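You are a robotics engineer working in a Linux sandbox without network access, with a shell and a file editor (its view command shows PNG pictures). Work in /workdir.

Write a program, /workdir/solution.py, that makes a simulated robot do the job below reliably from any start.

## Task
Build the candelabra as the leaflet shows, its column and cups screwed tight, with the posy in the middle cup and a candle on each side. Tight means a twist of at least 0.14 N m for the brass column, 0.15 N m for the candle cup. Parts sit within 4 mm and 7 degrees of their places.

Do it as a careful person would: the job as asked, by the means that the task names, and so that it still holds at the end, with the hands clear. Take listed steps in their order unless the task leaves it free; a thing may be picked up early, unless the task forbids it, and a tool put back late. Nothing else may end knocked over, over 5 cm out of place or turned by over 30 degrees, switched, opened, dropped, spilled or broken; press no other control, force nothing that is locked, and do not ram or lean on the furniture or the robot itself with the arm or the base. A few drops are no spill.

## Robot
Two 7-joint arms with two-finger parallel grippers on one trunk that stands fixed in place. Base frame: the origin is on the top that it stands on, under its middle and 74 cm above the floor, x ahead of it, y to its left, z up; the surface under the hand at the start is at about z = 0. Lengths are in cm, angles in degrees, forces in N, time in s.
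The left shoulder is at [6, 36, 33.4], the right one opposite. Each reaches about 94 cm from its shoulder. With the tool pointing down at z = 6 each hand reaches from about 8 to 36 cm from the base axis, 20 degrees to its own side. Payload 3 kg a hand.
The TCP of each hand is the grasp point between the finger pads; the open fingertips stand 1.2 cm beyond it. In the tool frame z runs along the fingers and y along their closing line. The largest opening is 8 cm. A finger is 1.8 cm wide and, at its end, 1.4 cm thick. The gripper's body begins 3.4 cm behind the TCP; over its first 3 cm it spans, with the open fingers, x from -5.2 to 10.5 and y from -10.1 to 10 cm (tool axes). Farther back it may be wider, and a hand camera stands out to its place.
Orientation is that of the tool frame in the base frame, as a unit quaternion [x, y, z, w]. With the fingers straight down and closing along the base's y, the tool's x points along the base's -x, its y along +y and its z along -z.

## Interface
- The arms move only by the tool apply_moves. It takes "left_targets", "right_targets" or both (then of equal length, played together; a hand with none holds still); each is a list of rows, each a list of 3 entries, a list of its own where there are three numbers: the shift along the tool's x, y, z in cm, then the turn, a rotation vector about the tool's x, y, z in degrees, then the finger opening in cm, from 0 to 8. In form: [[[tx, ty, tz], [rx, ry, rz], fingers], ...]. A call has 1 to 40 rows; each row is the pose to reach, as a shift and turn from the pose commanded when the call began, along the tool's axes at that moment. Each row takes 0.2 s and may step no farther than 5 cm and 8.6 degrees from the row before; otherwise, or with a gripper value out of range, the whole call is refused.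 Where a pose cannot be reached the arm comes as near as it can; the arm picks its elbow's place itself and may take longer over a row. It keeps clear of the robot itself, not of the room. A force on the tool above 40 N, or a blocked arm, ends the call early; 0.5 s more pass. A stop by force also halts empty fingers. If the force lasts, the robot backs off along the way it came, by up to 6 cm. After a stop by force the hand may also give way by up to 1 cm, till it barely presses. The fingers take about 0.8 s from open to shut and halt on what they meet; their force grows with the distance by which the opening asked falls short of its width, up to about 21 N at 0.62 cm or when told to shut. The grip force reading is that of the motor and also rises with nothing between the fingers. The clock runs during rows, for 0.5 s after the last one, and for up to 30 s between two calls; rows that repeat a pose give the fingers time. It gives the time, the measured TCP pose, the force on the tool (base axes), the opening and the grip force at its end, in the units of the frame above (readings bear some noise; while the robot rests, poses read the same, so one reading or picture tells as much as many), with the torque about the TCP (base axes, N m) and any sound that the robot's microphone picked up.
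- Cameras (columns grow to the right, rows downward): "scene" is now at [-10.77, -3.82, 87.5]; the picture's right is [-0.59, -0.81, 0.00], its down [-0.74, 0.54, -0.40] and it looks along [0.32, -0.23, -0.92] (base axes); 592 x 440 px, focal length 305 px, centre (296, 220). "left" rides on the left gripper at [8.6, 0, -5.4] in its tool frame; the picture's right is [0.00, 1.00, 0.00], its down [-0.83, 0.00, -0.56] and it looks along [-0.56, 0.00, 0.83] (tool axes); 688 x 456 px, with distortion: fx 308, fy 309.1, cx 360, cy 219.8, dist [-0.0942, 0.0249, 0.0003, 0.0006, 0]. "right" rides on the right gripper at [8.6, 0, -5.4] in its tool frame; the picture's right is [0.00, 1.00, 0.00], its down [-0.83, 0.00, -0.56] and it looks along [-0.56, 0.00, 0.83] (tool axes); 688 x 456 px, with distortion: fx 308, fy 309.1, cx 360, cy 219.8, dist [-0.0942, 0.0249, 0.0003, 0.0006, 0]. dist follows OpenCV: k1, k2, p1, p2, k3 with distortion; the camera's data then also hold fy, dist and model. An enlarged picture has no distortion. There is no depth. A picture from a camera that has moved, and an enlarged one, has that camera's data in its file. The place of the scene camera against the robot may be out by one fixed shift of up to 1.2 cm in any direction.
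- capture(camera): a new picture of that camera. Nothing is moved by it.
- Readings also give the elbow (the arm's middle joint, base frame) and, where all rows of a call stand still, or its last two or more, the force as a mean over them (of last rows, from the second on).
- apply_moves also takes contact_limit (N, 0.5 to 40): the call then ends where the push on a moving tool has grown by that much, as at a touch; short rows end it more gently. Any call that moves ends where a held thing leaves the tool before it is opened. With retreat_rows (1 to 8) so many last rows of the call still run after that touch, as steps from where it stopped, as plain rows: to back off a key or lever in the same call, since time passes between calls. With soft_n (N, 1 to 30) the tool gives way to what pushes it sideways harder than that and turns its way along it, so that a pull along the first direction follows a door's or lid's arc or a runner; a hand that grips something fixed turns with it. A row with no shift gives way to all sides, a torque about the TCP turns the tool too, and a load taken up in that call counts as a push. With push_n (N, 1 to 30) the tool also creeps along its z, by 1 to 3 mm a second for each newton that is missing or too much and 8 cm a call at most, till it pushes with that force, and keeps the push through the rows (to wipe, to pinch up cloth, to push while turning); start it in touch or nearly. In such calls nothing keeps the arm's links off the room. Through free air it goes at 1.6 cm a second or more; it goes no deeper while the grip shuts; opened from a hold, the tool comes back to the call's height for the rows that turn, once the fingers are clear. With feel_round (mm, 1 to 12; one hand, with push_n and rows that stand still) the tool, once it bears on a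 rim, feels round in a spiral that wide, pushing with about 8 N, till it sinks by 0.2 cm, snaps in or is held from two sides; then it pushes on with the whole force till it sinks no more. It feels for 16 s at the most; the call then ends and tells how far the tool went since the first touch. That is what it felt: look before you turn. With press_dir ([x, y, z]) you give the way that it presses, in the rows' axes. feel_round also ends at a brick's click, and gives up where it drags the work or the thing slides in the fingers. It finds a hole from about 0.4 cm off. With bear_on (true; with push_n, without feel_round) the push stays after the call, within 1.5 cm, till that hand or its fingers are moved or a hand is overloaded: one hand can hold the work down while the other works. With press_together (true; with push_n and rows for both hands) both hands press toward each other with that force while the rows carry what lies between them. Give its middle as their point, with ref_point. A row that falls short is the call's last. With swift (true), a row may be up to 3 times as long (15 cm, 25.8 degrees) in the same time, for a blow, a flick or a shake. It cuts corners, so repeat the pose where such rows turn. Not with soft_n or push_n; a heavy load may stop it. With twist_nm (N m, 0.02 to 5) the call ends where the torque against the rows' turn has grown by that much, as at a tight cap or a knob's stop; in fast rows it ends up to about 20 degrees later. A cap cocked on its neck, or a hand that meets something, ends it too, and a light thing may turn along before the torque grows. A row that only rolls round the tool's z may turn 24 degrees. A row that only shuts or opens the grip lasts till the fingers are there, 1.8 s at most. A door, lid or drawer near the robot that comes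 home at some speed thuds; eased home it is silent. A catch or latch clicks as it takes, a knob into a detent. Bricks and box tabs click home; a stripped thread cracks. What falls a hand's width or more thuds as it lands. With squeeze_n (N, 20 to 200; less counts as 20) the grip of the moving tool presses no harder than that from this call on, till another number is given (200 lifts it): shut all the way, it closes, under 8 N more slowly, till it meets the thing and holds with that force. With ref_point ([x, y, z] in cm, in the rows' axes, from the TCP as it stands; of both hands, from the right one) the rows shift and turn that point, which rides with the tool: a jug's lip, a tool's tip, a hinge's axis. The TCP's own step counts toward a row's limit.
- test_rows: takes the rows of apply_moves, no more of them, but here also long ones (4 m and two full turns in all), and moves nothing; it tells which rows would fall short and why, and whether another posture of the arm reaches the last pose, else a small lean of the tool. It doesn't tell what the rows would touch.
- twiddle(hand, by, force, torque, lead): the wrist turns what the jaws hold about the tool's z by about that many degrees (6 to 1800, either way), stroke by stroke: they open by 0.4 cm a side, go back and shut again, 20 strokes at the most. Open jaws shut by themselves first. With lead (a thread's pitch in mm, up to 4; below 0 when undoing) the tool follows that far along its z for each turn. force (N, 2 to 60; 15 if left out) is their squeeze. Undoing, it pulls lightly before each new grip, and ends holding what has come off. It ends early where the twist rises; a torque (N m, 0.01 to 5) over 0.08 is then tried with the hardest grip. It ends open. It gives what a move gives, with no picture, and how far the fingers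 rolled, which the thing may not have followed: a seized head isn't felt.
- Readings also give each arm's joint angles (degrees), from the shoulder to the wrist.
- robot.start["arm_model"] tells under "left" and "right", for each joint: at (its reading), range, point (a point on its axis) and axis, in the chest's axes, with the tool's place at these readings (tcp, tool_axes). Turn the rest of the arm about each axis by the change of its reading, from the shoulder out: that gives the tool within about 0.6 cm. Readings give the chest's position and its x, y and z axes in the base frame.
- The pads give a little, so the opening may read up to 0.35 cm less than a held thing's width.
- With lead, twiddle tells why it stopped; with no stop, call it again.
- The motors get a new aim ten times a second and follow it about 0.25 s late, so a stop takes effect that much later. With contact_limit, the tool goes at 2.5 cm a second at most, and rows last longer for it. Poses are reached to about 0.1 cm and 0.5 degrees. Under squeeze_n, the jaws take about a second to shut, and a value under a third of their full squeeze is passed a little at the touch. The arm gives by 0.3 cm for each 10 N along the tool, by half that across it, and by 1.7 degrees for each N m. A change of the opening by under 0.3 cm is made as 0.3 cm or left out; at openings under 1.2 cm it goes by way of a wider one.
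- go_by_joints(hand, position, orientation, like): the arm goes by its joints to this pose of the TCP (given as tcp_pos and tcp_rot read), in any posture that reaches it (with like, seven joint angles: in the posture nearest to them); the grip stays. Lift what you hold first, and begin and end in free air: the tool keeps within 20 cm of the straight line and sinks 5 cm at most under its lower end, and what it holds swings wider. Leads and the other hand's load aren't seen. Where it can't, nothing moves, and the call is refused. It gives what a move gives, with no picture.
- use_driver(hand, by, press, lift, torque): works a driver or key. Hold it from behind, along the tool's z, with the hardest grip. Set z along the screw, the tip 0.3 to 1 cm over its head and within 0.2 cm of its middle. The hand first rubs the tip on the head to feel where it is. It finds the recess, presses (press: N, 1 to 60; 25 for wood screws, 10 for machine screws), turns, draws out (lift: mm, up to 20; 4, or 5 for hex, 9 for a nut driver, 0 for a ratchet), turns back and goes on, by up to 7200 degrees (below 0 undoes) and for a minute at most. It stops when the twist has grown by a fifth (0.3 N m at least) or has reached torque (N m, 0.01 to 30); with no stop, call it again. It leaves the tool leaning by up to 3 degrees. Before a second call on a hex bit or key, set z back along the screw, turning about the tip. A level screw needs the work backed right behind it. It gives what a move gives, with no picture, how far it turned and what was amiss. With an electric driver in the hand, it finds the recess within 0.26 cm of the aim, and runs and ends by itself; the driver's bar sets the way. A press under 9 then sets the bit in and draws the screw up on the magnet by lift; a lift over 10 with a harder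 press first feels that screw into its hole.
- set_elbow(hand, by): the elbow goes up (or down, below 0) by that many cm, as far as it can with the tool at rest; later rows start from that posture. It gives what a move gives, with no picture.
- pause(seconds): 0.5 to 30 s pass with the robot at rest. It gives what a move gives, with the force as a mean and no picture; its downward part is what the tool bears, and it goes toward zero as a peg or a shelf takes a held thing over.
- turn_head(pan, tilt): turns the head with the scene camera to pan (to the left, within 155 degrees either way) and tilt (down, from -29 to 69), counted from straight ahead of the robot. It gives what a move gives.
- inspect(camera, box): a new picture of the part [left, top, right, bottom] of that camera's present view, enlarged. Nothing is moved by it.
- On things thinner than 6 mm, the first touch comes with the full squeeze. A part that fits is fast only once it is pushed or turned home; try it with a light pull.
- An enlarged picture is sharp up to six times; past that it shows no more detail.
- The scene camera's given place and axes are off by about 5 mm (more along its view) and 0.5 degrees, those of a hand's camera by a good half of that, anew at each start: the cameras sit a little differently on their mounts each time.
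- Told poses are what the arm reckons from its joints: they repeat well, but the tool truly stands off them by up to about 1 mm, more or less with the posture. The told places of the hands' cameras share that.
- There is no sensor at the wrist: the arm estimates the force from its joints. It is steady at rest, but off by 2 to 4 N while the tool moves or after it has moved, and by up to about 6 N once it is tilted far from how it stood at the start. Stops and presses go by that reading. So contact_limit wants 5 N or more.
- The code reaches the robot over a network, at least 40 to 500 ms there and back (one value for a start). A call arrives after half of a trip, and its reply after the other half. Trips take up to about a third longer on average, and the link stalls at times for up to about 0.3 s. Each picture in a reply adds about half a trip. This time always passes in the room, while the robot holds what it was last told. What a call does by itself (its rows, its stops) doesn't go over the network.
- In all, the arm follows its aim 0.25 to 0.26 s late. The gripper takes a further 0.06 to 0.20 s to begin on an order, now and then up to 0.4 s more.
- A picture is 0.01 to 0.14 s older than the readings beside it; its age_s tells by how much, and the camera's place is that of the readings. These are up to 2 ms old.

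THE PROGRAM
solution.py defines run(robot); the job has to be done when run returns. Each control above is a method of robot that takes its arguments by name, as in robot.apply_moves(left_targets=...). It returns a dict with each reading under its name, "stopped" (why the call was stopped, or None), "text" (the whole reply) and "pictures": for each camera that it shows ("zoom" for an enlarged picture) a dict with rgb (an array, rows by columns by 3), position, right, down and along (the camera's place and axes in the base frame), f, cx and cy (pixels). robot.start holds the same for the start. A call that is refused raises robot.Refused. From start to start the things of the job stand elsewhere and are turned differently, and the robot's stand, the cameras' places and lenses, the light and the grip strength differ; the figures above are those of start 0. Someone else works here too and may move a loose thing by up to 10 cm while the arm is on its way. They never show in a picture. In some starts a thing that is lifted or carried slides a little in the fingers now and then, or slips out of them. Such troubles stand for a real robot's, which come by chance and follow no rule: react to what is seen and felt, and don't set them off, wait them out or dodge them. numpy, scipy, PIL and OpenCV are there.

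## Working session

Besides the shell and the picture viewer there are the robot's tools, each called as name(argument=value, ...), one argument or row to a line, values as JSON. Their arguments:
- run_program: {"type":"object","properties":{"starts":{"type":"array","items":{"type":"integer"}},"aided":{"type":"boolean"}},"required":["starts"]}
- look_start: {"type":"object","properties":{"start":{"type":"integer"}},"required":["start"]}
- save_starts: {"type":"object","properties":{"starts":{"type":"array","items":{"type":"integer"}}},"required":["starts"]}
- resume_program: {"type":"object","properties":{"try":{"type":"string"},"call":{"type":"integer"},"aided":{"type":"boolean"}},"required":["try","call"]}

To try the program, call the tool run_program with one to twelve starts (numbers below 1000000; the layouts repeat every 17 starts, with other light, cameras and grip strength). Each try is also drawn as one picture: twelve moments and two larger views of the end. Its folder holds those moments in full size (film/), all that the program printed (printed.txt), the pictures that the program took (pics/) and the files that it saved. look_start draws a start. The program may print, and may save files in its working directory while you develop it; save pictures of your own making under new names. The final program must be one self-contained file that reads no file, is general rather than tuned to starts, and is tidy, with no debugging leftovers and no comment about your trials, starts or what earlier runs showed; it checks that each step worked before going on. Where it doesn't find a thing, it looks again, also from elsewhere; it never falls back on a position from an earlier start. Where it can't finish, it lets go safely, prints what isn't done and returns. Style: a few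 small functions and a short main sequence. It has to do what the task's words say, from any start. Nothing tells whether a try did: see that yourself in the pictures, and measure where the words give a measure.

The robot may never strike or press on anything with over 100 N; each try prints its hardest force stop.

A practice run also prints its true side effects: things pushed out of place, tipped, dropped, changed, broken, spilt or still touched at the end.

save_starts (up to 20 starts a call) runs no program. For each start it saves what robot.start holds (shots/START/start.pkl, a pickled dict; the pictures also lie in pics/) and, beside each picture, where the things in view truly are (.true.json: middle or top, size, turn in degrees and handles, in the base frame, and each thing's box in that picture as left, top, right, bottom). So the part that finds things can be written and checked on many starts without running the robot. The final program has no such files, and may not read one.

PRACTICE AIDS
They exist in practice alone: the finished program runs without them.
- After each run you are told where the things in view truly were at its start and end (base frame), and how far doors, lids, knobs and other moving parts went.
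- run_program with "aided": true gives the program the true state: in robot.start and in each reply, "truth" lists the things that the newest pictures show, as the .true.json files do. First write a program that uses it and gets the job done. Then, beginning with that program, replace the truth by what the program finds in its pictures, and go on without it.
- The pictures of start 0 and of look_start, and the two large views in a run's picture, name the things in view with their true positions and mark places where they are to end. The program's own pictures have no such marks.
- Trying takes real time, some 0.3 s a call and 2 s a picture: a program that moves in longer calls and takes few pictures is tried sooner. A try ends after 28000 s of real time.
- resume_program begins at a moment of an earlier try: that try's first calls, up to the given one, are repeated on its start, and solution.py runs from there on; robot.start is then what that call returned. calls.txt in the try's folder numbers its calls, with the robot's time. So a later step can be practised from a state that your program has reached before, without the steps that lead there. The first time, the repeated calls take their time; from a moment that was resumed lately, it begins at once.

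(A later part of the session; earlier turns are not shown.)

```bash
cd /workdir && cat src/k_work.py src/z_main.py
```

```text
# ---------------------------------------------------------------- handling the parts

SUPPORTS = {COLUMN: FOOT, BRANCH: COLUMN, DISH: SEAT_TOP, CUP: DISH, CANDLE: CUP, POSY: CUP}
TIPS = {COLUMN: BOSS, CUP: STUD}  # what a screwed part is aimed at
RUNS = {COLUMN: 0.53, CUP: 0.4}  # how far their threads run
TURNS = {COLUMN: 1335, CUP: 1350}  # how many degrees they run freely after the first stroke
NIP = 20
PRESSES = {COLUMN: 0.35, CUP: 0.03}  # pressed down, the foot holds still against the column's twist


def around(thing, margin):
    return np.vstack([thing.cloud + margin, thing.cloud - margin])


def play_of(thing, wider):
    """How far a part of the candelabra may be out: the branch is loose in the column, and so is all that it bears."""
    return [0.3 * wider] * 2 + ([0.3, 2, 2, 0] if thing.middle[2] > LEVELS[BRANCH] else [0.15, 0.3, 0.3, 0])


def sight(arm, thing):
    """The pose of a part of the candelabra from a close picture, or else from a wider one."""
    for wider in (1, 2.5):
        picture = arm.picture(around(thing, 1.2 * wider))
        pose, quality = search(thing.shape, thing.pose, [picture], play_of(thing, wider))
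        share = colour_share(Thing(thing.shape, pose), [picture])
        trace('sight', thing.shape, thing.pose, pose, quality, share, [picture])
        if quality > 0.35 and share > 0.4:
            return pose
    raise Failed(f'the {thing.shape.name} is not in its place')


def travel(scene, arm, q):
    """Bring the arm to the posture, once the other one has made room; it may have to make room for that first."""
    obstacles, spot = scene.obstacles(), arm.chain.frames(q)[2][:3, 3]
    try:
        rest(arm.other, obstacles, spot)
    except Failed:
        rest(arm, obstacles)
        rest(arm.other, obstacles, spot)
    go(arm, q, obstacles)


def ease_to(arm, pose):
    """Go gently to the pose; tells whether the tool got there. As the force is only estimated, it tries twice."""
    for _ in range(2):
        arm.line(pose, pace=0.5, contact_limit=9)
        if arm.is_at(pose, 0.3):
            return True
        trace('eased', between(arm.measured, pose), arm.reading('wrist_force'), arm.rig.now['stopped'])
    return False


def look_again(arm, thing):
    """The pose of a loose thing, from close by. It may stand on another level, or lie the other way round."""
    picture, dip = arm.picture(around(thing, 1.5)), 1.5 * (thing.shape is POSY)
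    levels = [0.0] + [z for z in (-0.8, 0.8) if thing.shape in (DISH, CUP) and thing.cloud[:, 2].min() + z > -0.3]
    fits = [search(thing.shape, shift(z=z) @ pose, [picture], [0.3, 0.3, 0.06, dip, dip, 3])
            for z in levels for pose in either_way(thing)]
    pose, quality = max(fits, key=lambda fit: fit[1] + 0.05 * (fit is fits[0]))
    share = colour_share(Thing(thing.shape, pose), [picture])
    trace('look', thing.shape, thing.pose, pose, quality, share, [picture])
    if quality > 0.35 and share > 0.5:
        return pose
    if thing.shape is POSY and colour_share(Thing(BLOOMS, thing.pose), [picture]) > 0.7:
        return thing.pose
    raise Failed(f'the {thing.shape.name} is not where it was seen')


def take(scene, move):
    """Take the move's thing; tells whether it lay near enough to where the plan had it."""
    arm, thing, plan = move.arm, move.thing, move.take
    travel(scene, arm, plan.joints[2])
    arm.grip(plan.opening)
    before, thing.close = thing.pose, False
    thing.pose, thing.close = look_again(arm, thing), True
    poses = thing.pose @ inv(before) @ plan.poses
    if norm(between(plan.poses[0], poses[0])[3:]) > 15 or Space(arm, scene.obstacles()).hand_ease(poses).min() < 0:
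        return False
    arm.line(poses[2])
    if ease_to(arm, poses[0]):
        arm.grip(0, squeeze_n=200)
    trace('gap', arm.gap, move.grip.width)
    if not -0.8 < arm.gap - move.grip.width < 0.5:
        arm.grip(plan.opening)
        arm.line(poses[2])
        raise Failed(f'the {thing.shape.name} could not be gripped')
    arm.load, scene.held = Thing(thing.shape, inv(move.grip.pose)), move
    scene.loose.remove(thing)
    if arm.line(poses[3], pace=0.7):
        raise Failed(f'the {thing.shape.name} could not be lifted')
    return True


def shove(scene, move):
    """Push the move's thing along the top."""
    arm, thing, plan = move.arm, move.thing, move.take
    travel(scene, arm, plan.joints[3])
    before, thing.pose = thing.middle, look_again(arm, thing)
    end, start, _, above = shift(*thing.middle - before) @ plan.poses
    arm.grip(0)
    if ease_to(arm, start):
        arm.line(end, pace=0.25, contact_limit=10)
        thing.pose = move.outcome.pose
        arm.line(start, pace=1.0)
    arm.line(above)
    arm.grip(4)
    scene.misses = ()


def see_load(arm):
    """Measure how the load sits in the fingers. The farther it seems to have slid, the better that has to show."""
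    held, spread = Thing(arm.load.shape, arm.pose @ arm.load.pose), [0.25, 0.02, 0.25, 0.5, 3, 0.5]
    slides = [0, -0.8, -1.6, -2.4, 0.8] if held.shape in (COLUMN, CANDLE, POSY) else [0]
    picture = arm.picture(np.vstack([around(held, 1.0), held.cloud - max(slides) * 3 * UP]), past_load=False)
    if arm.gap < 0.8:
        raise Failed(f'the {held.shape.name} was lost')
    fits = [(refine if slide else search)(held.shape, held.pose @ shift(z=slide), [picture], spread, arm.pose)
            for slide in slides]
    slid = [norm(Thing(held.shape, pose).middle - held.middle) for pose, _ in fits]
    best = np.argmax([quality - 0.02 * far for (_, quality), far in zip(fits, slid)])
    trace('load', held.shape, held.pose, *fits[best], arm.gap, [picture])
    if fits[best][1] > 0.4 + 0.22 * min(slid[best], 1.2):
        arm.load.pose = inv(arm.pose) @ fits[best][0]


def best_view(scene, arm, pose, thing):
    """The tool's pose, near the given one, from which the thing shows best past the fingers and their load."""
    steps = lattice(np.arange(-8, 9, 4.0), np.arange(-8, 9, 4.0))
    poses, space = shift(*steps.T) @ pose, Space(arm, scene.obstacles(), margin=0.3)
    q, miss = arm.chain.follow(np.tile(arm.joints, (len(poses), 1)), poses)
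    view = arm.view(arm.lens, pose, arm.load)
    top = thing.cloud[thing.cloud[:, 2] > thing.cloud[:, 2].max() - 2]
    shown = view.shows(view.project(top - np.insert(steps, 2, 0, axis=1)[:, None]), 25).mean(1)
    halfway = space.hand_ease(shift(*steps.T / 2) @ pose)
    free = (np.minimum(space.ease(q), halfway) >= 1) & (miss < 0.1) | (norm(steps) == 0)
    return poses[np.argmax(np.where(free, shown.clip(0, 0.7) - 0.02 * norm(steps), -1))]


def hover(arm, place):
    """The tool's pose that has the load over the place."""
    return shift(z=RISE + ENTRIES[arm.load.shape]) @ place @ inv(arm.load.pose)


def find_place(scene, move):
    """Look, with the part in hand, at what it goes on; gives the pose that the part is to have there."""
    arm, (shape, x) = move.arm, move.step
    place = move.leave.poses[0] @ inv(move.grip.pose)
    if shape is FOOT:
        return place
    support = scene.place((SUPPORTS[shape], x))
    for wider in (1, 2.5, 1):
        pictures = []
        for roll in sorted({ROLLS.get(shape, 0), -ROLLS.get(shape, 0)}):
            arm.line(best_view(scene, arm, hover(arm, place @ turn('z', roll)), support))
            pictures.append(arm.picture(around(support, 1.4 * wider)))
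        pose, quality = search(support.shape, support.pose, pictures, play_of(support, wider))
        trace('support', support.shape, support.pose, pose, quality, 0, pictures)
        if quality > 0.58 and wider == 1:
            break
        if quality > 0.45 and wider > 1:
            support.pose = pose
    if quality < 0.42:
        raise Failed(f'the {support.shape.name} is not where it was seen')
    if shape in TIPS:
        before = pose  # DEV
        pose, quality = refine(TIPS[shape], pose, pictures, [0.07, 0.07, 0.04, 0, 0, 0], reach=0.25)
        trace('tip', (pose - before)[:3, 3], quality)
    top = (pose @ shift(z=TIPS.get(shape, support.shape).height))[:3, 3]
    scene.note(x, top)
    return shift(*top - ENTRIES[shape] * UP - place[:3, 3]) @ place


def lower(arm, place, entry, level):
    """Lower the load to a little under the level above its place; gives how far short of the level it stopped."""
    goal = shift(z=level) @ place @ inv(arm.load.pose)
    clear = entry - level + 0.5
    arm.line(shift(z=max(clear, arm.pose[2, 3] - goal[2, 3] - 1)) @ goal, pace=1.5)
    arm.line(shift(z=clear) @ goal, pace=1.0)
    for _ in range(2):
        arm.line(shift(z=-0.15 if level else -0.3 - 0.2 * entry) @ goal, pace=0.1, contact_limit=6)
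        short = arm.measured[2, 3] - goal[2, 3]
        trace('lowered', short, arm.reading('wrist_force'), arm.rig.now['stopped'])
        if short < 0.1:
            break
    return short


def feel_in(arm, place):
    """Feel round for the hole and push the load home; gives how high above the place it ends."""
    arm.play([np.zeros(6)] * 2, push_n=9, feel_round=4, press_dir=(-arm.aim[2, :3]).tolist())
    trace('felt', (arm.measured @ arm.load.pose - place)[:3, 3], arm.rig.now['stopped'])
    return (arm.measured @ arm.load.pose - place)[2, 3]


def slip_on(arm, place):
    """Put the load over its stud or into its socket; tells whether it went home."""
    entry = ENTRIES[arm.load.shape]
    short = lower(arm, place, entry, 0.0)
    if short > 0.35 and entry >= PEG:
        short = feel_in(arm, place)
    return short < 0.35


def start_thread(arm, place):
    """Set the load on its stud with a first stroke; tells whether the stud is in it."""
    shape, shares = arm.load.shape, np.linspace(0, 1, 13)[1:]
    run, roll = RUNS[shape], ROLLS[shape]
    if lower(arm, place @ turn('z', roll), ENTRIES[shape], run) > 0.6:
        return False
    arm.through([shift(z=-0.06 * t) @ about(place, -2 * roll * t) @ arm.aim for t in shares])
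    seat = shift(z=LEVELS[shape] - LEVELS[SUPPORTS[shape]])
    try:
        home = sight(arm, Thing(SUPPORTS[shape], place @ inv(seat))) @ seat
    except Failed:
        home = place
    offset = (inv(home) @ arm.pose @ arm.load.pose)[:3, 3]
    trace('on stud', offset, (arm.pose @ arm.load.pose - place)[:3, 3])
    if offset[2] < (run + ENTRIES[shape]) / 2 + 0.03 and norm(offset[:2]) < 0.35:
        return True
    arm.through([about(place, 2 * roll * t) @ arm.aim for t in shares])
    return False


def stroke(arm, grip, part, degrees, **options):
    """Grip the part, turn it clockwise and let go; gives how far it turned and the twist that it took."""
    start = part.pose @ grip.pose
    back = between(arm.aim, start)
    roll = back * [0, 0, 0, 0, 0, 1]
    arm.play([*np.linspace(0, roll, 2 + int(abs(back[5]) / 23.5))[1:], (roll + back) / 2, back])
    arm.grip(0, squeeze_n=28)
    shares = (0.1, 0.3, 0.55, 0.8, 0.95, 1)
    arm.play([(0, 0, PRESSES[part.shape] * min(5 * t, 1), 0, 0, degrees * t) for t in shares], **options)
    turned, wound = between(start, arm.measured)[5], arm.reading('ft_torque')[2]
    force = arm.reading('wrist_force')  # DEV
    arm.grip(grip.width + 0.8)
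    trace('stroke', round(turned, 1), 'twist', wound - arm.reading('ft_torque')[2], 'F', force - arm.reading('wrist_force'),
          part.pose[:3, 3], round(part.tilt, 1), 'spring', between(start, arm.measured)[5] - turned, 'abs', wound)
    return turned, wound - arm.reading('ft_torque')[2]


def screw(scene, arm, grip, part):
    """Run the part down in long strokes and nip it up in short ones; tells whether it got tight.

    The squeeze is such that the fingers slip at a twist somewhat over the one asked. Single readings of the twist are
    noisy, so they are summed. In the nips the fingers close across the branch, which keeps it from swinging away.
    """
    roll, run, total, felt = ROLLS[part.shape], TURNS[part.shape], 0.0, 0.0
    across = (bearing((inv(part.pose) @ scene.site)[:3, 0]) + roll + 90) % 180 - 90 - roll
    nip = turn('z', np.clip(across + NIP / 2, NIP - 2 * roll, 0))
    for _ in range(42):
        if run - total < NIP or felt > 0.12:
            turned, twist = stroke(arm, grip, Thing(part.shape, part.pose @ nip), NIP)
        else:
            turned, twist = stroke(arm, grip, part, min(2 * roll, run - total))
        total, felt = total + turned, max(felt + twist - 0.07, 0)
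        if felt > 0.4 and total > 0.8 * run:
            return True
        part.pose = sight(arm, part)
    return False


def release(scene, arm, opening):
    arm.grip(opening)
    arm.load = scene.held = None


def let_go(scene, arm, opening):
    """Open the fingers and draw them back."""
    release(scene, arm, opening)
    arm.line(arm.aim @ shift(z=-HOVER), pace=1.5)


def put_down(scene, move):
    """Put the load on the bare top."""
    arm, shape = move.arm, move.thing.shape
    travel(scene, arm, move.leave.joints[3])
    see_load(arm)
    if lower(arm, shift(z=-0.3) @ move.leave.poses[0] @ inv(move.grip.pose), 0.0, 0.0) > 0.8:
        arm.line(move.leave.poses[3])
        raise Failed(f'the {shape.name} could not be put down')
    let_go(scene, arm, move.leave.opening)
    scene.loose.append(move.outcome)


def steady(scene, arm, cup, plan):
    """Put the fingers loosely round an outer cup, so that the branch can't turn."""
    travel(scene, arm, plan.joints[2])
    arm.grip(plan.opening)
    seen = Thing(CUP, sight(arm, Thing(SCONCE, cup.pose))).middle
    poses = shift(*seen - cup.middle) @ plan.poses
    scene.note(carry(inv(scene.site), seen[None])[0, 0], seen)
    arm.line(poses[2])
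    if not ease_to(arm, poses[0]):
        arm.line(poses[2])
        raise Failed('the branch could not be steadied')
    arm.grip(3.15)


def set_on(scene, move):
    """Bring the load to its place, in up to three attempts; gives the place."""
    arm, shape = move.arm, move.step[0]
    see_load(arm)
    for _ in range(3):
        place = find_place(scene, move)
        see_load(arm)
        if (start_thread if shape in RUNS else slip_on)(arm, place):
            return place
        arm.line(shift(z=ENTRIES[shape] + 1) @ arm.aim, pace=0.5)
        arm.line(hover(arm, place))
    raise Failed(f'the {shape.name} does not go into its place')


def fit(scene, move):
    """Make the load a part of the candelabra."""
    arm, step = move.arm, move.step
    if move.leave.steadying:
        steady(scene, arm.other, *move.leave.steadying)
        go(arm, move.leave.joints[3], scene.obstacles())
    else:
        travel(scene, arm, move.leave.joints[3])
    part = Thing(step[0], set_on(scene, move))
    if part.shape in RUNS:
        release(scene, arm, move.grip.width + 0.8)
        part.pose = shift(z=RUNS[part.shape] / 2) @ part.pose @ turn('z', ROLLS[part.shape])
        part.pose = sight(arm, part)
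        scene.slack += (step,)
    scene.built = [*scene.built, step]
    if part.shape in RUNS and screw(scene, arm, move.grip, part):
        scene.slack = scene.slack[:-1]
    let_go(scene, arm, move.leave.opening)
    seen = sight(arm, part)
    if part.shape not in (CANDLE, POSY):
        scene.note(step[1], seen[:3, 3])
    if move.leave.steadying:
        rest(arm, scene.obstacles())
        let_go(scene, arm.other, move.leave.opening)


def carry_out(scene, move):
    trace('move', move)
    if not move.grip:
        shove(scene, move)
    elif scene.held or take(scene, move):
        (fit if move.step else put_down)(scene, move)


# ---------------------------------------------------------------- the job

MOST_SETBACKS = 9


def wake(scene):
    """Raise the hands, calibrate their cameras and bring the arms to rest."""
    for arm in scene.rig.arms:
        arm.line(shift(z=max(42 - arm.aim[2, 3], 0)) @ arm.aim)
        arm.calibrate()
    for arm in sorted(scene.rig.arms, key=lambda arm: arm.side * arm.aim[1, 3]):
        rest(arm, UNSEEN)


def withdraw(scene):
    """Forget a load that is no longer in the fingers, and bring both arms to rest."""
    for arm in sorted(scene.rig.arms, key=lambda arm: arm.aim[2, 3]):
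        if arm.load:
            arm.grip(0)
        if arm.load and arm.gap < 0.8:
            arm.load = scene.held = None
        if not arm.load:
            arm.grip(max(arm.gap, 4))
        if scene.clutter is not None:
            rest(arm, scene.obstacles())


def take_stock(scene, setbacks):
    """Look over the top. As long as nothing is built on the foot, its site is chosen anew if it has moved."""
    before = scene.site
    withdraw(scene)
    survey(scene, 50 - 3 * (setbacks % 3))
    if len(scene.built) == 1 and norm(before[:3, 3] - scene.site[:3, 3]) > 2:
        scene.loose, scene.built = [*scene.loose, scene.place(STEPS[0])], []
    if not scene.built and not (scene.held and scene.held.thing.shape is FOOT):
        choose_site(scene)


def build(scene):
    """Plan and make one move after another; after each setback and at the end, look over the top anew."""
    setbacks, known = 0, False
    for _ in range(45):
        move, built = None, len(scene.built)
        try:
            if not known or not scene.due:
                take_stock(scene, setbacks)
            if not scene.due:
                return
            known = True
            checkpoint(scene)  # DEV
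            move = next_move(scene)
            carry_out(scene, move)
        except (Failed, ValueError) as why:
            print('Setback:', why)
            trace_error(why)  # DEV
            setbacks, known = setbacks + 1, False
            scene.misses += (move,) if move else ()
        if len(scene.built) > built:
            scene.misses = ()
        if setbacks > MOST_SETBACKS:
            return


def empty_hands(scene):
    """Put down what is still in a hand."""
    if scene.held and scene.held.arm.gap > 0.8:
        carry_out(scene, lay_aside(scene))


def report(scene):
    faults = [f'a {shape.name} is not in place' for shape, _ in scene.due]
    faults += [f'a {shape.name} was not felt to get tight' for shape, _ in scene.slack]
    print('Not done: ' + '; '.join(faults) if faults else 'The candelabra is built.')


def run(robot):
    scene = Scene(Rig(robot))
    for phase in (wake, build, empty_hands, withdraw):
        try:
            phase(scene)
        except Failed as why:
            print('Setback:', why)
    report(scene)
```

```bash
cd /workdir && cat src/i_scene.py src/j_grips.py
```

```text
# ---------------------------------------------------------------- the work top

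LEVELS = {FOOT: 0.0, COLUMN: BOSS_Z, BRANCH: BOSS_Z + COLUMN.height - PEG}
LEVELS[SEAT_TOP], LEVELS[DISH] = LEVELS[BRANCH], LEVELS[BRANCH] + SEAT_Z
LEVELS[CUP] = LEVELS[DISH] + 0.25
LEVELS[CANDLE] = LEVELS[POSY] = LEVELS[CUP] + CUP_FLOOR
LEFT, MIDDLE, RIGHT = -ARM_X, 0.0, ARM_X
STEPS = [(FOOT, MIDDLE), (COLUMN, MIDDLE), (BRANCH, MIDDLE), (DISH, MIDDLE), (DISH, LEFT), (DISH, RIGHT),
         (CUP, LEFT), (CUP, RIGHT), (CUP, MIDDLE), (POSY, MIDDLE), (CANDLE, LEFT), (CANDLE, RIGHT)]


@dataclass(eq=False)
class Scene:
    """What is known of the top. site: the candelabra's place, with x along the branch; built: its steps so far."""
    rig: Rig
    clutter: np.ndarray = None
    stands: list = ()
    loose: list = ()
    built: list = ()
    site: np.ndarray = None
    held: 'Move' = None  # the move whose thing is in a hand
    misses: tuple = ()  # the moves with which the present step has failed
    slack: tuple = ()  # the steps whose part is on its thread, but was not felt to get tight

    def place(self, step):
        return Thing(step[0], self.site @ shift(step[1], 0, LEVELS[step[0]]))

    def note(self, x, point):
        """Correct the site by a point that was seen on the upright line through the stud at x."""
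        if x:
            self.site = self.site @ turn('z', bearing(carry(inv(self.site), point[None])[0] / x))
        else:
            self.site = shift(*(point - self.site[:3, 3])[:2]) @ self.site

    @property
    def due(self):
        return [step for step in STEPS if step not in self.built]

    @property
    def things(self):
        return [*self.stands, *self.loose, *map(self.place, self.built)]

    def obstacles(self, without=None):
        return np.vstack([FIXTURES, self.clutter] + [thing.cloud for thing in self.things if thing is not without])


def find_site(scene, hulls, pictures):
    """Find anew where the foot stands and how the branch is turned."""
    foot, quality = search(FOOT, scene.site, pictures, [0.3, 0.3, 0, 0, 0, 0])
    if quality < 0.35:
        foot = next(iter(find([FOOT], hulls, pictures, scene.stands)), Thing(FOOT, foot)).pose
    scene.site = shift(*foot[:2, 3]) @ turn('z', bearing(scene.site[:, 0]))
    if (BRANCH, MIDDLE) in scene.built:
        sites = scene.site @ turn('z', np.arange(-90, 90, 2))
        scene.site = max(sites, key=lambda site: colour_share(Thing(BRANCH, site @ shift(z=LEVELS[BRANCH])), pictures))


def still_there(scene, step, pictures):
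    """Whether a built part is seen in its place. Those that are held by a thread, or lie under one, are trusted."""
    if step[0] not in (DISH, CANDLE, POSY) or step[0] is DISH and (CUP, step[1]) in scene.built:
        return True
    pose = refine(step[0], scene.place(step).pose, pictures, [0.3, 0.3, 0.2, 2, 2, 0])[0]
    share = colour_share(Thing(BLOOMS if step[0] is POSY else step[0], pose), pictures)
    trace('there', step[0].name, step[1], share)
    return share > 0.55


def same(a, b):
    """Whether two sightings are of one thing at one place, whichever way round."""
    return a.shape is b.shape and norm(a.middle - b.middle) < 0.9 and abs(a.pose[:3, 2] @ b.pose[:3, 2]) > 0.98


def survey(scene, height):
    """Look over the whole top and note where everything is. A close look counts for more, while it still agrees."""
    pictures = overview(scene.rig, height)
    hulls = colour_hulls(pictures)
    known, scene.stands, scene.loose = scene.loose, find(STANDS, hulls, pictures, []), []
    if scene.built:
        find_site(scene, hulls, pictures)
        scene.built = [step for step in scene.built if still_there(scene, step, pictures)]
    wanted = [shape for shape, _ in scene.due]
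    if scene.held:
        wanted.remove(scene.held.thing.shape)
    for shape in dict.fromkeys(KIT):
        scene.loose += find([shape] * wanted.count(shape), hulls, pictures, scene.things)
    scene.loose = [next((old for old in known if old.close and same(old, thing)), thing) for thing in scene.loose]
    scene.clutter = clutter_in(pictures, scene.things)
    trace('survey', scene.rig.now['t'], [(t.shape.name, *t.middle.round(1).tolist(), round(t.tilt)) for t in scene.loose])


# ---------------------------------------------------------------- choosing grips, ways and the site

@dataclass(eq=False)
class Grip:
    pads: np.ndarray  # the tool's pose in the part's frame, were it not drawn back
    back: float
    width: float
    cost: float = 0.0
    fits: bool = False  # whether the part can be put in its place with it

    @property
    def pose(self):
        return self.pads @ shift(z=-self.back)


def grips(z, width, leans, back=0.0, cost=0.0, fits=False, spin=0, blind=0.0):
    """Grips across the part's axis at the height z, with the fingers leaning either way from that axis.

    blind: the cost of having the camera above the part, from where its lower end is hidden.
    """
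    return [Grip(shift(z=z) @ tool_down(spin, lean), back, width, cost + back + abs(lean) / 90 + blind * (lean > 0), fits)
            for lean in sorted({*leans, *np.negative(leans)})]


GRIPS = {
    FOOT: grips(3.25, 3.0, [0, 10], fits=True) + grips(3.5, 3.0, [22], 0, 1.5, True),
    COLUMN: grips(6.0, 2.6, [0], fits=True) + grips(5.9, 2.6, [20, 60, 75, 90, 110], 0.2)
    + grips(5.9, 2.6, [42, 52], 0.5) + grips(4.7, 2.6, [55, 120], 0.4, 1.0) + grips(2.8, 2.6, [65, 90, 120], 0.4, 1.0)
    + grips(0.7, 3.0, [132], 0.5, 5.0),
    BRANCH: grips(4.3, 1.8, [0, 15], fits=True) + grips(5.95, 2.4, [0, 20, 50, 65, 80, 95], 0.5, 0.5, True, 90)
    + grips(2.5, 2.5, [60, 75, 90, 105, 120], 0.2, 1.0, spin=90),
    DISH: grips(1.0, 5.2, [0, 15], fits=True) + grips(0.9, 5.2, [0, 25, 35, 45], 0.55, 0.3, True)
    + grips(0.6, 5.2, [135, 145], 0.6),
    CUP: grips(2.5, 2.9, [0], fits=True) + grips(2.3, 2.9, [15, 70, 90, 110], 0.2)
    + grips(2.3, 2.9, [30, 42, 52], 0.55) + grips(1.9, 2.9, [135, 160], 0.5),
    CANDLE: grips(9.5, 2.1, [0, 20], 0, 0.4, True, blind=4) + grips(8.4, 2.1, [42], fits=True, blind=4)
    + grips(7.5, 2.1, [60, 75, 90, 110], 0.4, 0.3, True, blind=1),
    POSY: grips(3.9, 2.1, [62, 75, 85, 95], 0.4, fits=True, blind=4) + grips(3.5, 2.1, [52, 115], 0.55, 1.0, blind=3),
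}
ENDWISE = {shape: [Grip(shift(z=shape.height / 2) @ turn('x', 90), 0.3, shape.height, 2.0)] for shape in (COLUMN, CUP)}
STEADYING = grips(2.4, 2.9, [45, 60, 75, 90], 0.3)  # round an outer cup
ROLLS = {COLUMN: 45, DISH: 30, CUP: 45}  # how far a part is turned either way over its place
ENTRIES = {FOOT: 0.0, COLUMN: 0.8, BRANCH: PEG, DISH: 0.95, CUP: 0.7, CANDLE: 2.4, POSY: 2.4}  # how deep they go on
ALONG = turn('z', np.r_[-30:31:15, 150:211:15])  # headings in which the fingers close across the branch
HOVER, RISE, SPARE = 6.0, 3.1, 1.2


def keys_for(scene, grips):
    return list(itertools.product(scene.rig.arms, grips))


def spun(thing):
    """The poses in which the thing looks as it does now."""
    return thing.pose @ turn('z', HEADINGS if thing.shape.round else [0, 180])


def round_grips(tools, rise):
    """The poses that go with each grip: itself, half drawn back, drawn back and raised."""
    return [tools, tools @ shift(z=-HOVER / 2), tools @ shift(z=-HOVER), shift(z=rise) @ tools]


def ways(keys, poses, obstacles, rise, roll=0, other=None):
    """How a part can be taken from one of the poses or left there: {(arm, grip): Plan} for the keys that work.

    roll: how far the part has to turn either way. other: the other arm's posture, if it is not at rest.
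    """
    found = {}
    for arm, width in dict.fromkeys((arm, grip.width) for arm, grip in keys):
        some = [grip for user, grip in keys if user is arm and grip.width == width]
        parts, held = np.tile(poses, (len(some), 1, 1)), np.repeat([grip.pose for grip in some], len(poses), 0)
        path = round_grips(parts @ held, rise)
        path += [parts @ turn('z', share * roll) @ held for share in (0.5, 1, 0.5, 0, -0.5, -1) if roll]
        posture = rest_posture(arm.other, poses[0, :3, 3]) if other is None else other
        costs = 4 * abs(path[0][:, 2, 1]) + 1.5 * (abs(parts[:, 2, 2] - 0.97) < 0.02)
        plans = Space(arm, obstacles, width + SPARE, other=posture).plans(
            np.stack(path, 1), costs, np.arange(len(parts)) // len(poses))
        found.update({(arm, some[group]): plan for group, plan in plans.items()})
    return found


def rise_of(thing):
    """How far a loose thing has to be lifted to come free of its stand."""
    return 2.8 if thing.shape in (BRANCH, CANDLE) and thing.tilt < 30 and thing.pose[2, 3] > 0.4 else 0.7


def plain_ways(scene, thing, table=GRIPS):
    """The ways to take a loose thing with the grips of the table."""
    return ways(keys_for(scene, table.get(thing.shape, [])), spun(thing), scene.obstacles(), rise_of(thing))


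def fingertip_ways(scene, thing, arm, skew):
    """Fingertip grips, varied at random toward the most room. They meet the thing askew by up to so many degrees."""
    some, back = GRIPS[thing.shape], 0.65
    space = Space(arm, scene.obstacles(), max(grip.width for grip in some) + 0.7 + skew / 13, margin=-0.06,
                  other=rest_posture(arm.other, thing.middle))
    which, u = np.repeat(np.arange(len(some)), 100), RANDOM.uniform(-1, 1, (100 * len(some), 4))
    for spread in (0.4, 0.25, 0.15, 0.08, 0.04):
        spin = 200 * u[:, 0] if thing.shape.round else 180 * (u[:, 0] > 0)
        pads = np.array([grip.pads for grip in some])[which] @ turn('y', 12 * u[:, 1]) @ shift(0.25 * u[:, 2])
        tools = thing.pose @ turn('z', spin) @ pads
        tools[:, :3, :3] = (turn('z', skew * u[:, 3]) @ tools)[:, :3, :3]
        options = np.stack(round_grips(tools @ shift(z=-back), rise_of(thing)), 1)
        ease = space.hand_ease(options[:, 0])
        ease[ease > 0] = space.hand_ease(options[ease > 0]).min(1)
        best = least(-ease, which, 5)
        groups, which, u = which[best], np.repeat(which[best], 8), np.repeat(u[best], 8, 0)
        u = (u + RANDOM.normal(0, spread, u.shape) * [0.15, 1, 1, 1] * (np.arange(len(u)) % 8 > 0)[:, None]).clip(-1, 1)
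    return {(arm, Grip(pads[best[plan.option]], back, some[group].width, some[group].cost)): plan
            for group, plan in space.plans(options[best], 0.0, groups).items()}


def tight_ways(scene, thing):
    """The ways to take a loose thing that has little room round it: by its ends, or with the fingertips."""
    found = plain_ways(scene, thing, ENDWISE)
    for skew in (0, 15, 30) if 45 < thing.tilt < 135 else (0,) * (thing.shape is not FOOT):
        found = found or {key: plan for arm in scene.rig.arms
                          for key, plan in fingertip_ways(scene, thing, arm, skew).items()}
    return found


def ways_in(scene, step, obstacles):
    """The ways to put a part in its place. For the middle cup, the other hand has to steady the branch."""
    shape, place = step[0], scene.place(step)
    keys = keys_for(scene, [grip for grip in GRIPS[shape] if grip.fits])
    poses, rise = spun(place), RISE + ENTRIES[shape]
    if step != (CUP, MIDDLE):
        best = ways(keys, place.pose @ ALONG, obstacles, rise, ROLLS[CUP]) if shape is CUP else {}
        for plan in best.values():
            plan.cost -= 3
        return {**ways(keys, poses, obstacles, rise, ROLLS.get(shape, 0)), **best}
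    found, spins = {}, turn('z', np.r_[-45:46:15, 135:226:15])
    for cup in (scene.place((CUP, LEFT)), scene.place((CUP, RIGHT))):
        for (helper, _), hold in ways(keys_for(scene, STEADYING), cup.pose @ spins, obstacles, 0.5).items():
            mine = [key for key in keys if key[0] is helper.other]
            for key, plan in ways(mine, poses, obstacles, rise, ROLLS[CUP], other=hold.joints[0]).items():
                plan.cost, plan.steadying = plan.cost + hold.cost, (cup, hold)
                found[key] = min(plan, found.get(key, plan), key=lambda p: p.cost)
    return found


def open_spots(obstacles, count):
    """Spots on the bare top with the most room round them."""
    spots = lattice(np.arange(10, 44, 1.5), np.arange(-66, 66, 1.5))
    low = cKDTree(obstacles[:, :2]).query(spots)[0]
    tall = cKDTree(obstacles[obstacles[:, 2] > 5, :2]).query(spots)[0]
    score = np.minimum(low, 8) + 0.5 * np.minimum(tall, norm(abs(spots) - [6, 36]) - 10).clip(None, 14)
    score -= 0.03 * norm(spots - [26, 0])
    for _ in range(count):
        spot = spots[np.argmax(score)]
        score[norm(spots - spot) < 8] = -np.inf
        yield spot


def stations(shape, obstacles, upright):
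    """Places where the shape can be put down for a new grip, each as the poses that lead to the same rest."""
    tree = cKDTree(obstacles[:, :2])
    for spot in open_spots(obstacles, 6):
        if upright:
            slants = [turn('y', slant) for slant in ((0, 12, -12) if shape is CUP else (0,))]
            options = [np.vstack([shift(*spot) @ turn('z', HEADINGS) @ slant @ shape.rested(0) for slant in slants])]
        else:
            laid = [Thing(shape, shift(*spot) @ turn('z', way) @ shape.rested(shape.lying)) for way in range(0, 360, 45)]
            options = map(spun, laid)
        for poses in options:
            if tree.query(carry(poses[0], shape.cloud[::3])[:, :2])[0].min() > 1.0:
                yield shift(z=0.3) @ poses


@dataclass(eq=False)
class Move:
    cost: float
    thing: Thing
    arm: Arm
    grip: Grip  # none if the thing is only pushed
    take: Plan
    leave: Plan
    step: tuple = None  # none if the thing is only put down for a new grip

    @property
    def outcome(self):
        """The thing as a push or a putting down leaves it."""
        shape = self.thing.shape
        if not self.grip:
            way = (self.take.poses[0] - self.take.poses[1])[:3, 3]
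            return Thing(shape, shift(*way - 0.9 * unit(way)) @ self.thing.pose)
        thing = Thing(shape, shift(z=-0.3) @ self.leave.poses[0] @ inv(self.grip.pose))
        return Thing(shape, shift(*thing.middle[:2])) if thing.tilt < 20 else thing


def moves(thing, here, there, step=None):
    """The moves between two places, given the ways at each."""
    return [Move(plan.cost + there[key].cost + key[1].cost, thing, *key, plan, there[key], step)
            for key, plan in here.items() if key in there]


def cheapest(options):
    return min(options, key=lambda option: option.cost)


def regrip(scene, thing, here, there):
    """A move to a station from which the thing can go to its place, or else to one with more ways than it has."""
    shape, obstacles, found, roomy = thing.shape, scene.obstacles(thing), [], []
    for upright in [True] * (shape in (COLUMN, CUP, DISH)) + [False] * (shape is not FOOT):
        for poses in stations(shape, obstacles, upright):
            first = moves(thing, here, ways(list(here), poses, obstacles, 2.0))
            onward = ways(keys_for(scene, GRIPS[shape]), shift(z=-0.3) @ poses, obstacles, 1.0) if first else {}
            if moves(thing, onward, there):
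                found.append(cheapest(first))
                found[-1].cost += cheapest(moves(thing, onward, there)).cost
            elif first and not upright:
                roomy.append(cheapest(first))
                roomy[-1].cost -= 0.3 * len(onward)
            if len(found) > 2 or len(roomy) > 12:
                break
        if found:
            return found
    return roomy


def shoves(scene, thing):
    """Moves that push a thing with the shut fingertips to where it can be gripped. Lying things go lengthwise."""
    others, low = scene.obstacles(thing), thing.cloud[:, 2].min()
    headings = bearing(thing.pose[:3, 2]) + np.array([0, 180]) if 45 < thing.tilt < 135 else HEADINGS[::3]
    aside, up, heading, lean = lattice([-0.7, 0, 0.7], [0, 0.7], HEADINGS, [-35, -18, 0, 18, 35, 54]).T
    tree, found = cKDTree(others[others[:, 2] > low + 0.2]), []
    for far, line in itertools.product((2.5, 4.0), turn('z', headings)):
        way = line[:3, 0]
        moved, rear = Thing(thing.shape, shift(*far * way) @ thing.pose), ((thing.cloud - thing.middle) @ way).min()
        tips = shift(*thing.middle[:2], low + 1.4) @ line @ shift(rear, aside, up) @ tool_down(heading, lean) @ shift(z=-0.9)
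        options = np.stack([shift(*(far - 1.1) * way) @ tips, *round_grips(shift(*-2.0 * way) @ tips, 0)[:3]], 1)
        for arm in scene.rig.arms if tree.query(moved.cloud)[0].min() > 0.3 else ():
            posture = rest_posture(arm.other, thing.middle)
            meets = Space(arm, thing.cloud, 0.0, other=posture).hand_ease(options[:, 1:]).min(1) < 1
            plans = Space(arm, others, 0.0, other=posture).plans(options, 2 * (abs(aside) + up) + 99 * meets)
            after = replace(scene, loose=[moved if other is thing else other for other in scene.loose])
            if plans and not meets[plans[0].option]:
                easy = bool(plain_ways(after, moved))
                if easy or tight_ways(after, moved):
                    found.append(Move(plans[0].cost - far - 6 * easy, thing, arm, None, plans[0], None))
    return found


def reachable(scene, move, patience):
    """Whether there are routes from the arm's rest to the thing, back with it, and on to where it is left."""
    arm, thing, take, leave = move.arm, move.thing, move.take, move.leave
    home, other = rest_posture(arm), rest_posture(arm.other, thing.middle)
    legs = [(Space(arm, scene.obstacles(), take.opening, 0.1, other), home, take.joints[2])]
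    if move.grip:
        loaded = functools.partial(Space, arm, scene.obstacles(thing), move.grip.width, 0.1,
                                   load=Thing(thing.shape, inv(move.grip.pose)))
        later = leave.steadying[1].joints[0] if leave.steadying else rest_posture(arm.other, leave.poses[3, :3, 3])
        legs += [(loaded(other), take.joints[3], home), (loaded(later), home, leave.joints[3])]
    return all(space.route(start, goal, patience) for space, start, goal in legs[2 * bool(scene.held):])


def lay_aside(scene):
    """A move that puts the held thing anywhere on the bare top."""
    held, obstacles = scene.held, scene.obstacles()
    here = {(held.arm, held.grip): held.take}
    for upright in (True, False):
        for poses in stations(held.thing.shape, obstacles, upright):
            for move in moves(held.thing, here, ways(list(here), poses, obstacles, 2.0)):
                return move
    raise Failed(f'no room for the {held.thing.shape.name}')


def forfeit(scene, arm, plan):
    """The added cost of a way that is like those that have failed."""
    return sum((miss.arm is arm) * (1.5 + 3 * (norm(between(miss.take.poses[0], plan.poses[0])[3:]) < 20))
               for miss in scene.misses)


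def carries(scene, step, heres, there):
    """Lists of moves toward the step, given the ways to take each thing: straight to the place, or else by a new grip."""
    for (arm, _), plan in itertools.chain(*(here.items() for here in heres.values())):
        plan.cost += forfeit(scene, arm, plan)
    yield [move for thing, here in heres.items() for move in moves(thing, here, there, step)]
    for thing, here in heres.items():
        for arm in sorted({arm for arm, _ in here}, key=lambda arm: min(here[key].cost for key in here if key[0] is arm)):
            yield regrip(scene, thing, {key: plan for key, plan in here.items() if key[0] is arm}, there)


def choices(scene, step):
    """Lists of moves toward the step, the plainest first. A thing is pushed if it can't be gripped where it is."""
    held = scene.held
    things = [thing for thing in ([held.thing] if held else scene.loose) if thing.shape is step[0]]
    there = things and ways_in(scene, step, scene.obstacles(things[0] if len(things) == 1 else None))
    if not there:
        return
    failed = [(miss.arm, miss.grip) for miss in scene.misses]
    there = {key: plan for key, plan in there.items() if failed.count(key) < 2} or there
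    if held:
        yield from carries(scene, step, {held.thing: {(held.arm, held.grip): held.take}}, there)
        return
    yield from carries(scene, step, {thing: plain_ways(scene, thing) for thing in things}, there)
    tight = carries(scene, step, {thing: tight_ways(scene, thing) for thing in things}, there)
    pushes = (shoves(scene, thing) for thing in things)
    yield from itertools.chain(pushes, tight) if len(scene.misses) > 1 else itertools.chain(tight, pushes)


def next_steps(scene):
    """The steps that may come next, the best first. The candles go before the posy where they stand in its way."""
    if scene.due[0][0] is not POSY:
        return scene.due[:1]
    alone = replace(scene, loose=[thing for thing in scene.loose if thing.shape is POSY])
    hindered = any(plain_ways(alone, posy) and not plain_ways(scene, posy) for posy in alone.loose)
    return scene.due[:2][::-1 if hindered else 1]


def next_move(scene, patience=500):
    """The best move toward the next step."""
    for step in next_steps(scene):
        for options in choices(scene, step):
            for move in sorted(options, key=lambda move: move.cost)[:4]:
                if reachable(scene, move, patience):
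                    return move
    if scene.held:
        return lay_aside(scene)
    shape = scene.due[0][0]
    seen = any(thing.shape is shape for thing in scene.loose)
    raise Failed(f'no way to bring a {shape.name} to its place' if seen else f'no {shape.name} is seen')


def promising_sites(scene, foot):
    """Places and headings for the candelabra, the roomiest first; the foot is best left where it stands."""
    obstacles = scene.obstacles(foot)
    spots = lattice(np.arange(10, 44, 1.5), np.arange(-48, 48, 1.5))
    spots = spots[norm(spots) > 14]
    bare = (cKDTree(obstacles[obstacles[:, 2] < 5, :2]).query(spots)[0] > 6.2) & (norm(spots - foot.middle[:2]) > 3)
    spots = np.vstack([foot.middle[:2], spots[bare]])
    sites = np.array([shift(*spot) @ turn('z', HEADINGS[:12]) for spot in spots]).reshape(-1, 4, 4)
    studs = carry(sites, np.array([(x, 0, 0) for x in (MIDDLE, LEFT, RIGHT)]))[..., :2]
    tall = np.minimum(cKDTree(np.vstack([obstacles[obstacles[:, 2] > 16, :2], [(-1.5, 0)]])).query(studs)[0],
                      norm(abs(studs) - [6, 36]) - 16)
    score = tall.min(1).clip(None, 13) + 0.15 * tall.clip(None, 22).sum(1) + 3 * (np.arange(len(sites)) < 12)
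    for thing in scene.loose:
        if thing.shape not in (FOOT, COLUMN, BRANCH):
            score += 0.3 * norm(studs - thing.middle[:2]).min(1).clip(None, 15)
    for _ in range(80):
        best = np.argmax(score)
        yield sites[best]
        apart = np.minimum(norm(studs - studs[best]).max(1), norm(studs - studs[best, [0, 2, 1]]).max(1))
        score -= 1.5 * (apart < 7) + 100 * (apart < 3.5)


def screwing_cost(scene, site):
    """How awkward it is to screw the cups on at the site; infinite if it can't be done."""
    cost = 0.0
    for step in [(CUP, MIDDLE), (CUP, RIGHT), (CUP, LEFT)]:
        trial = replace(scene, site=site, loose=[], built=STEPS[:STEPS.index(step)])
        plans = ways_in(trial, step, trial.obstacles()).values() if cost < np.inf else []
        cost += min((plan.cost for plan in plans), default=np.inf)
    return cost


def rehearse(scene):
    """How many steps can be planned from the scene on, with moves that are easy to find."""
    if scene.held:
        spot = next(open_spots(scene.obstacles(), 1))
        scene.loose, scene.held = [*scene.loose, Thing(scene.held.thing.shape, shift(*spot))], None
    detours = 0
    while scene.due and detours < 4:
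        try:
            move = next_move(scene, patience=150)
        except Failed as why:
            trace('   rehearsal:', why)
            break
        scene.loose = [thing for thing in scene.loose if thing is not move.thing] + [move.outcome] * (not move.step)
        scene.built, detours = ([*scene.built, move.step], 0) if move.step else (scene.built, detours + 1)
    return len(scene.built)


def choose_site(scene):
    """Settle where the candelabra is built: at the handiest site where all steps can be planned."""
    foot = next((thing for thing in scene.loose if thing.shape is FOOT), None)
    if foot is None:
        raise Failed('no foot is seen')
    rated, tried = [], []
    for rank, site in enumerate(promising_sites(scene, foot)):
        stays = norm(site[:2, 3] - foot.middle[:2]) < 0.1
        rated.append((screwing_cost(scene, site) - 2 * stays + 0.1 * rank, stays, site))
        if sum(cost < np.inf for cost, *_ in rated) == 7:
            break
    for cost, stays, site in sorted(rated, key=lambda entry: entry[0])[:3]:
        loose = [thing for thing in scene.loose if not (stays and thing is foot)]
        trial = replace(scene, site=site, loose=loose, built=STEPS[:int(stays)])
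        tried.append((rehearse(replace(trial)), -len(tried), trial))
        trace('site', site[:2, 3].round(1), round(bearing(site[:, 0])), 'stays' * int(stays), cost, len(rated), tried[-1][0])
        if tried[-1][0] == len(STEPS):
            break
    best = max(tried)[2]
    scene.site, scene.loose, scene.built = best.site, best.loose, best.built
```

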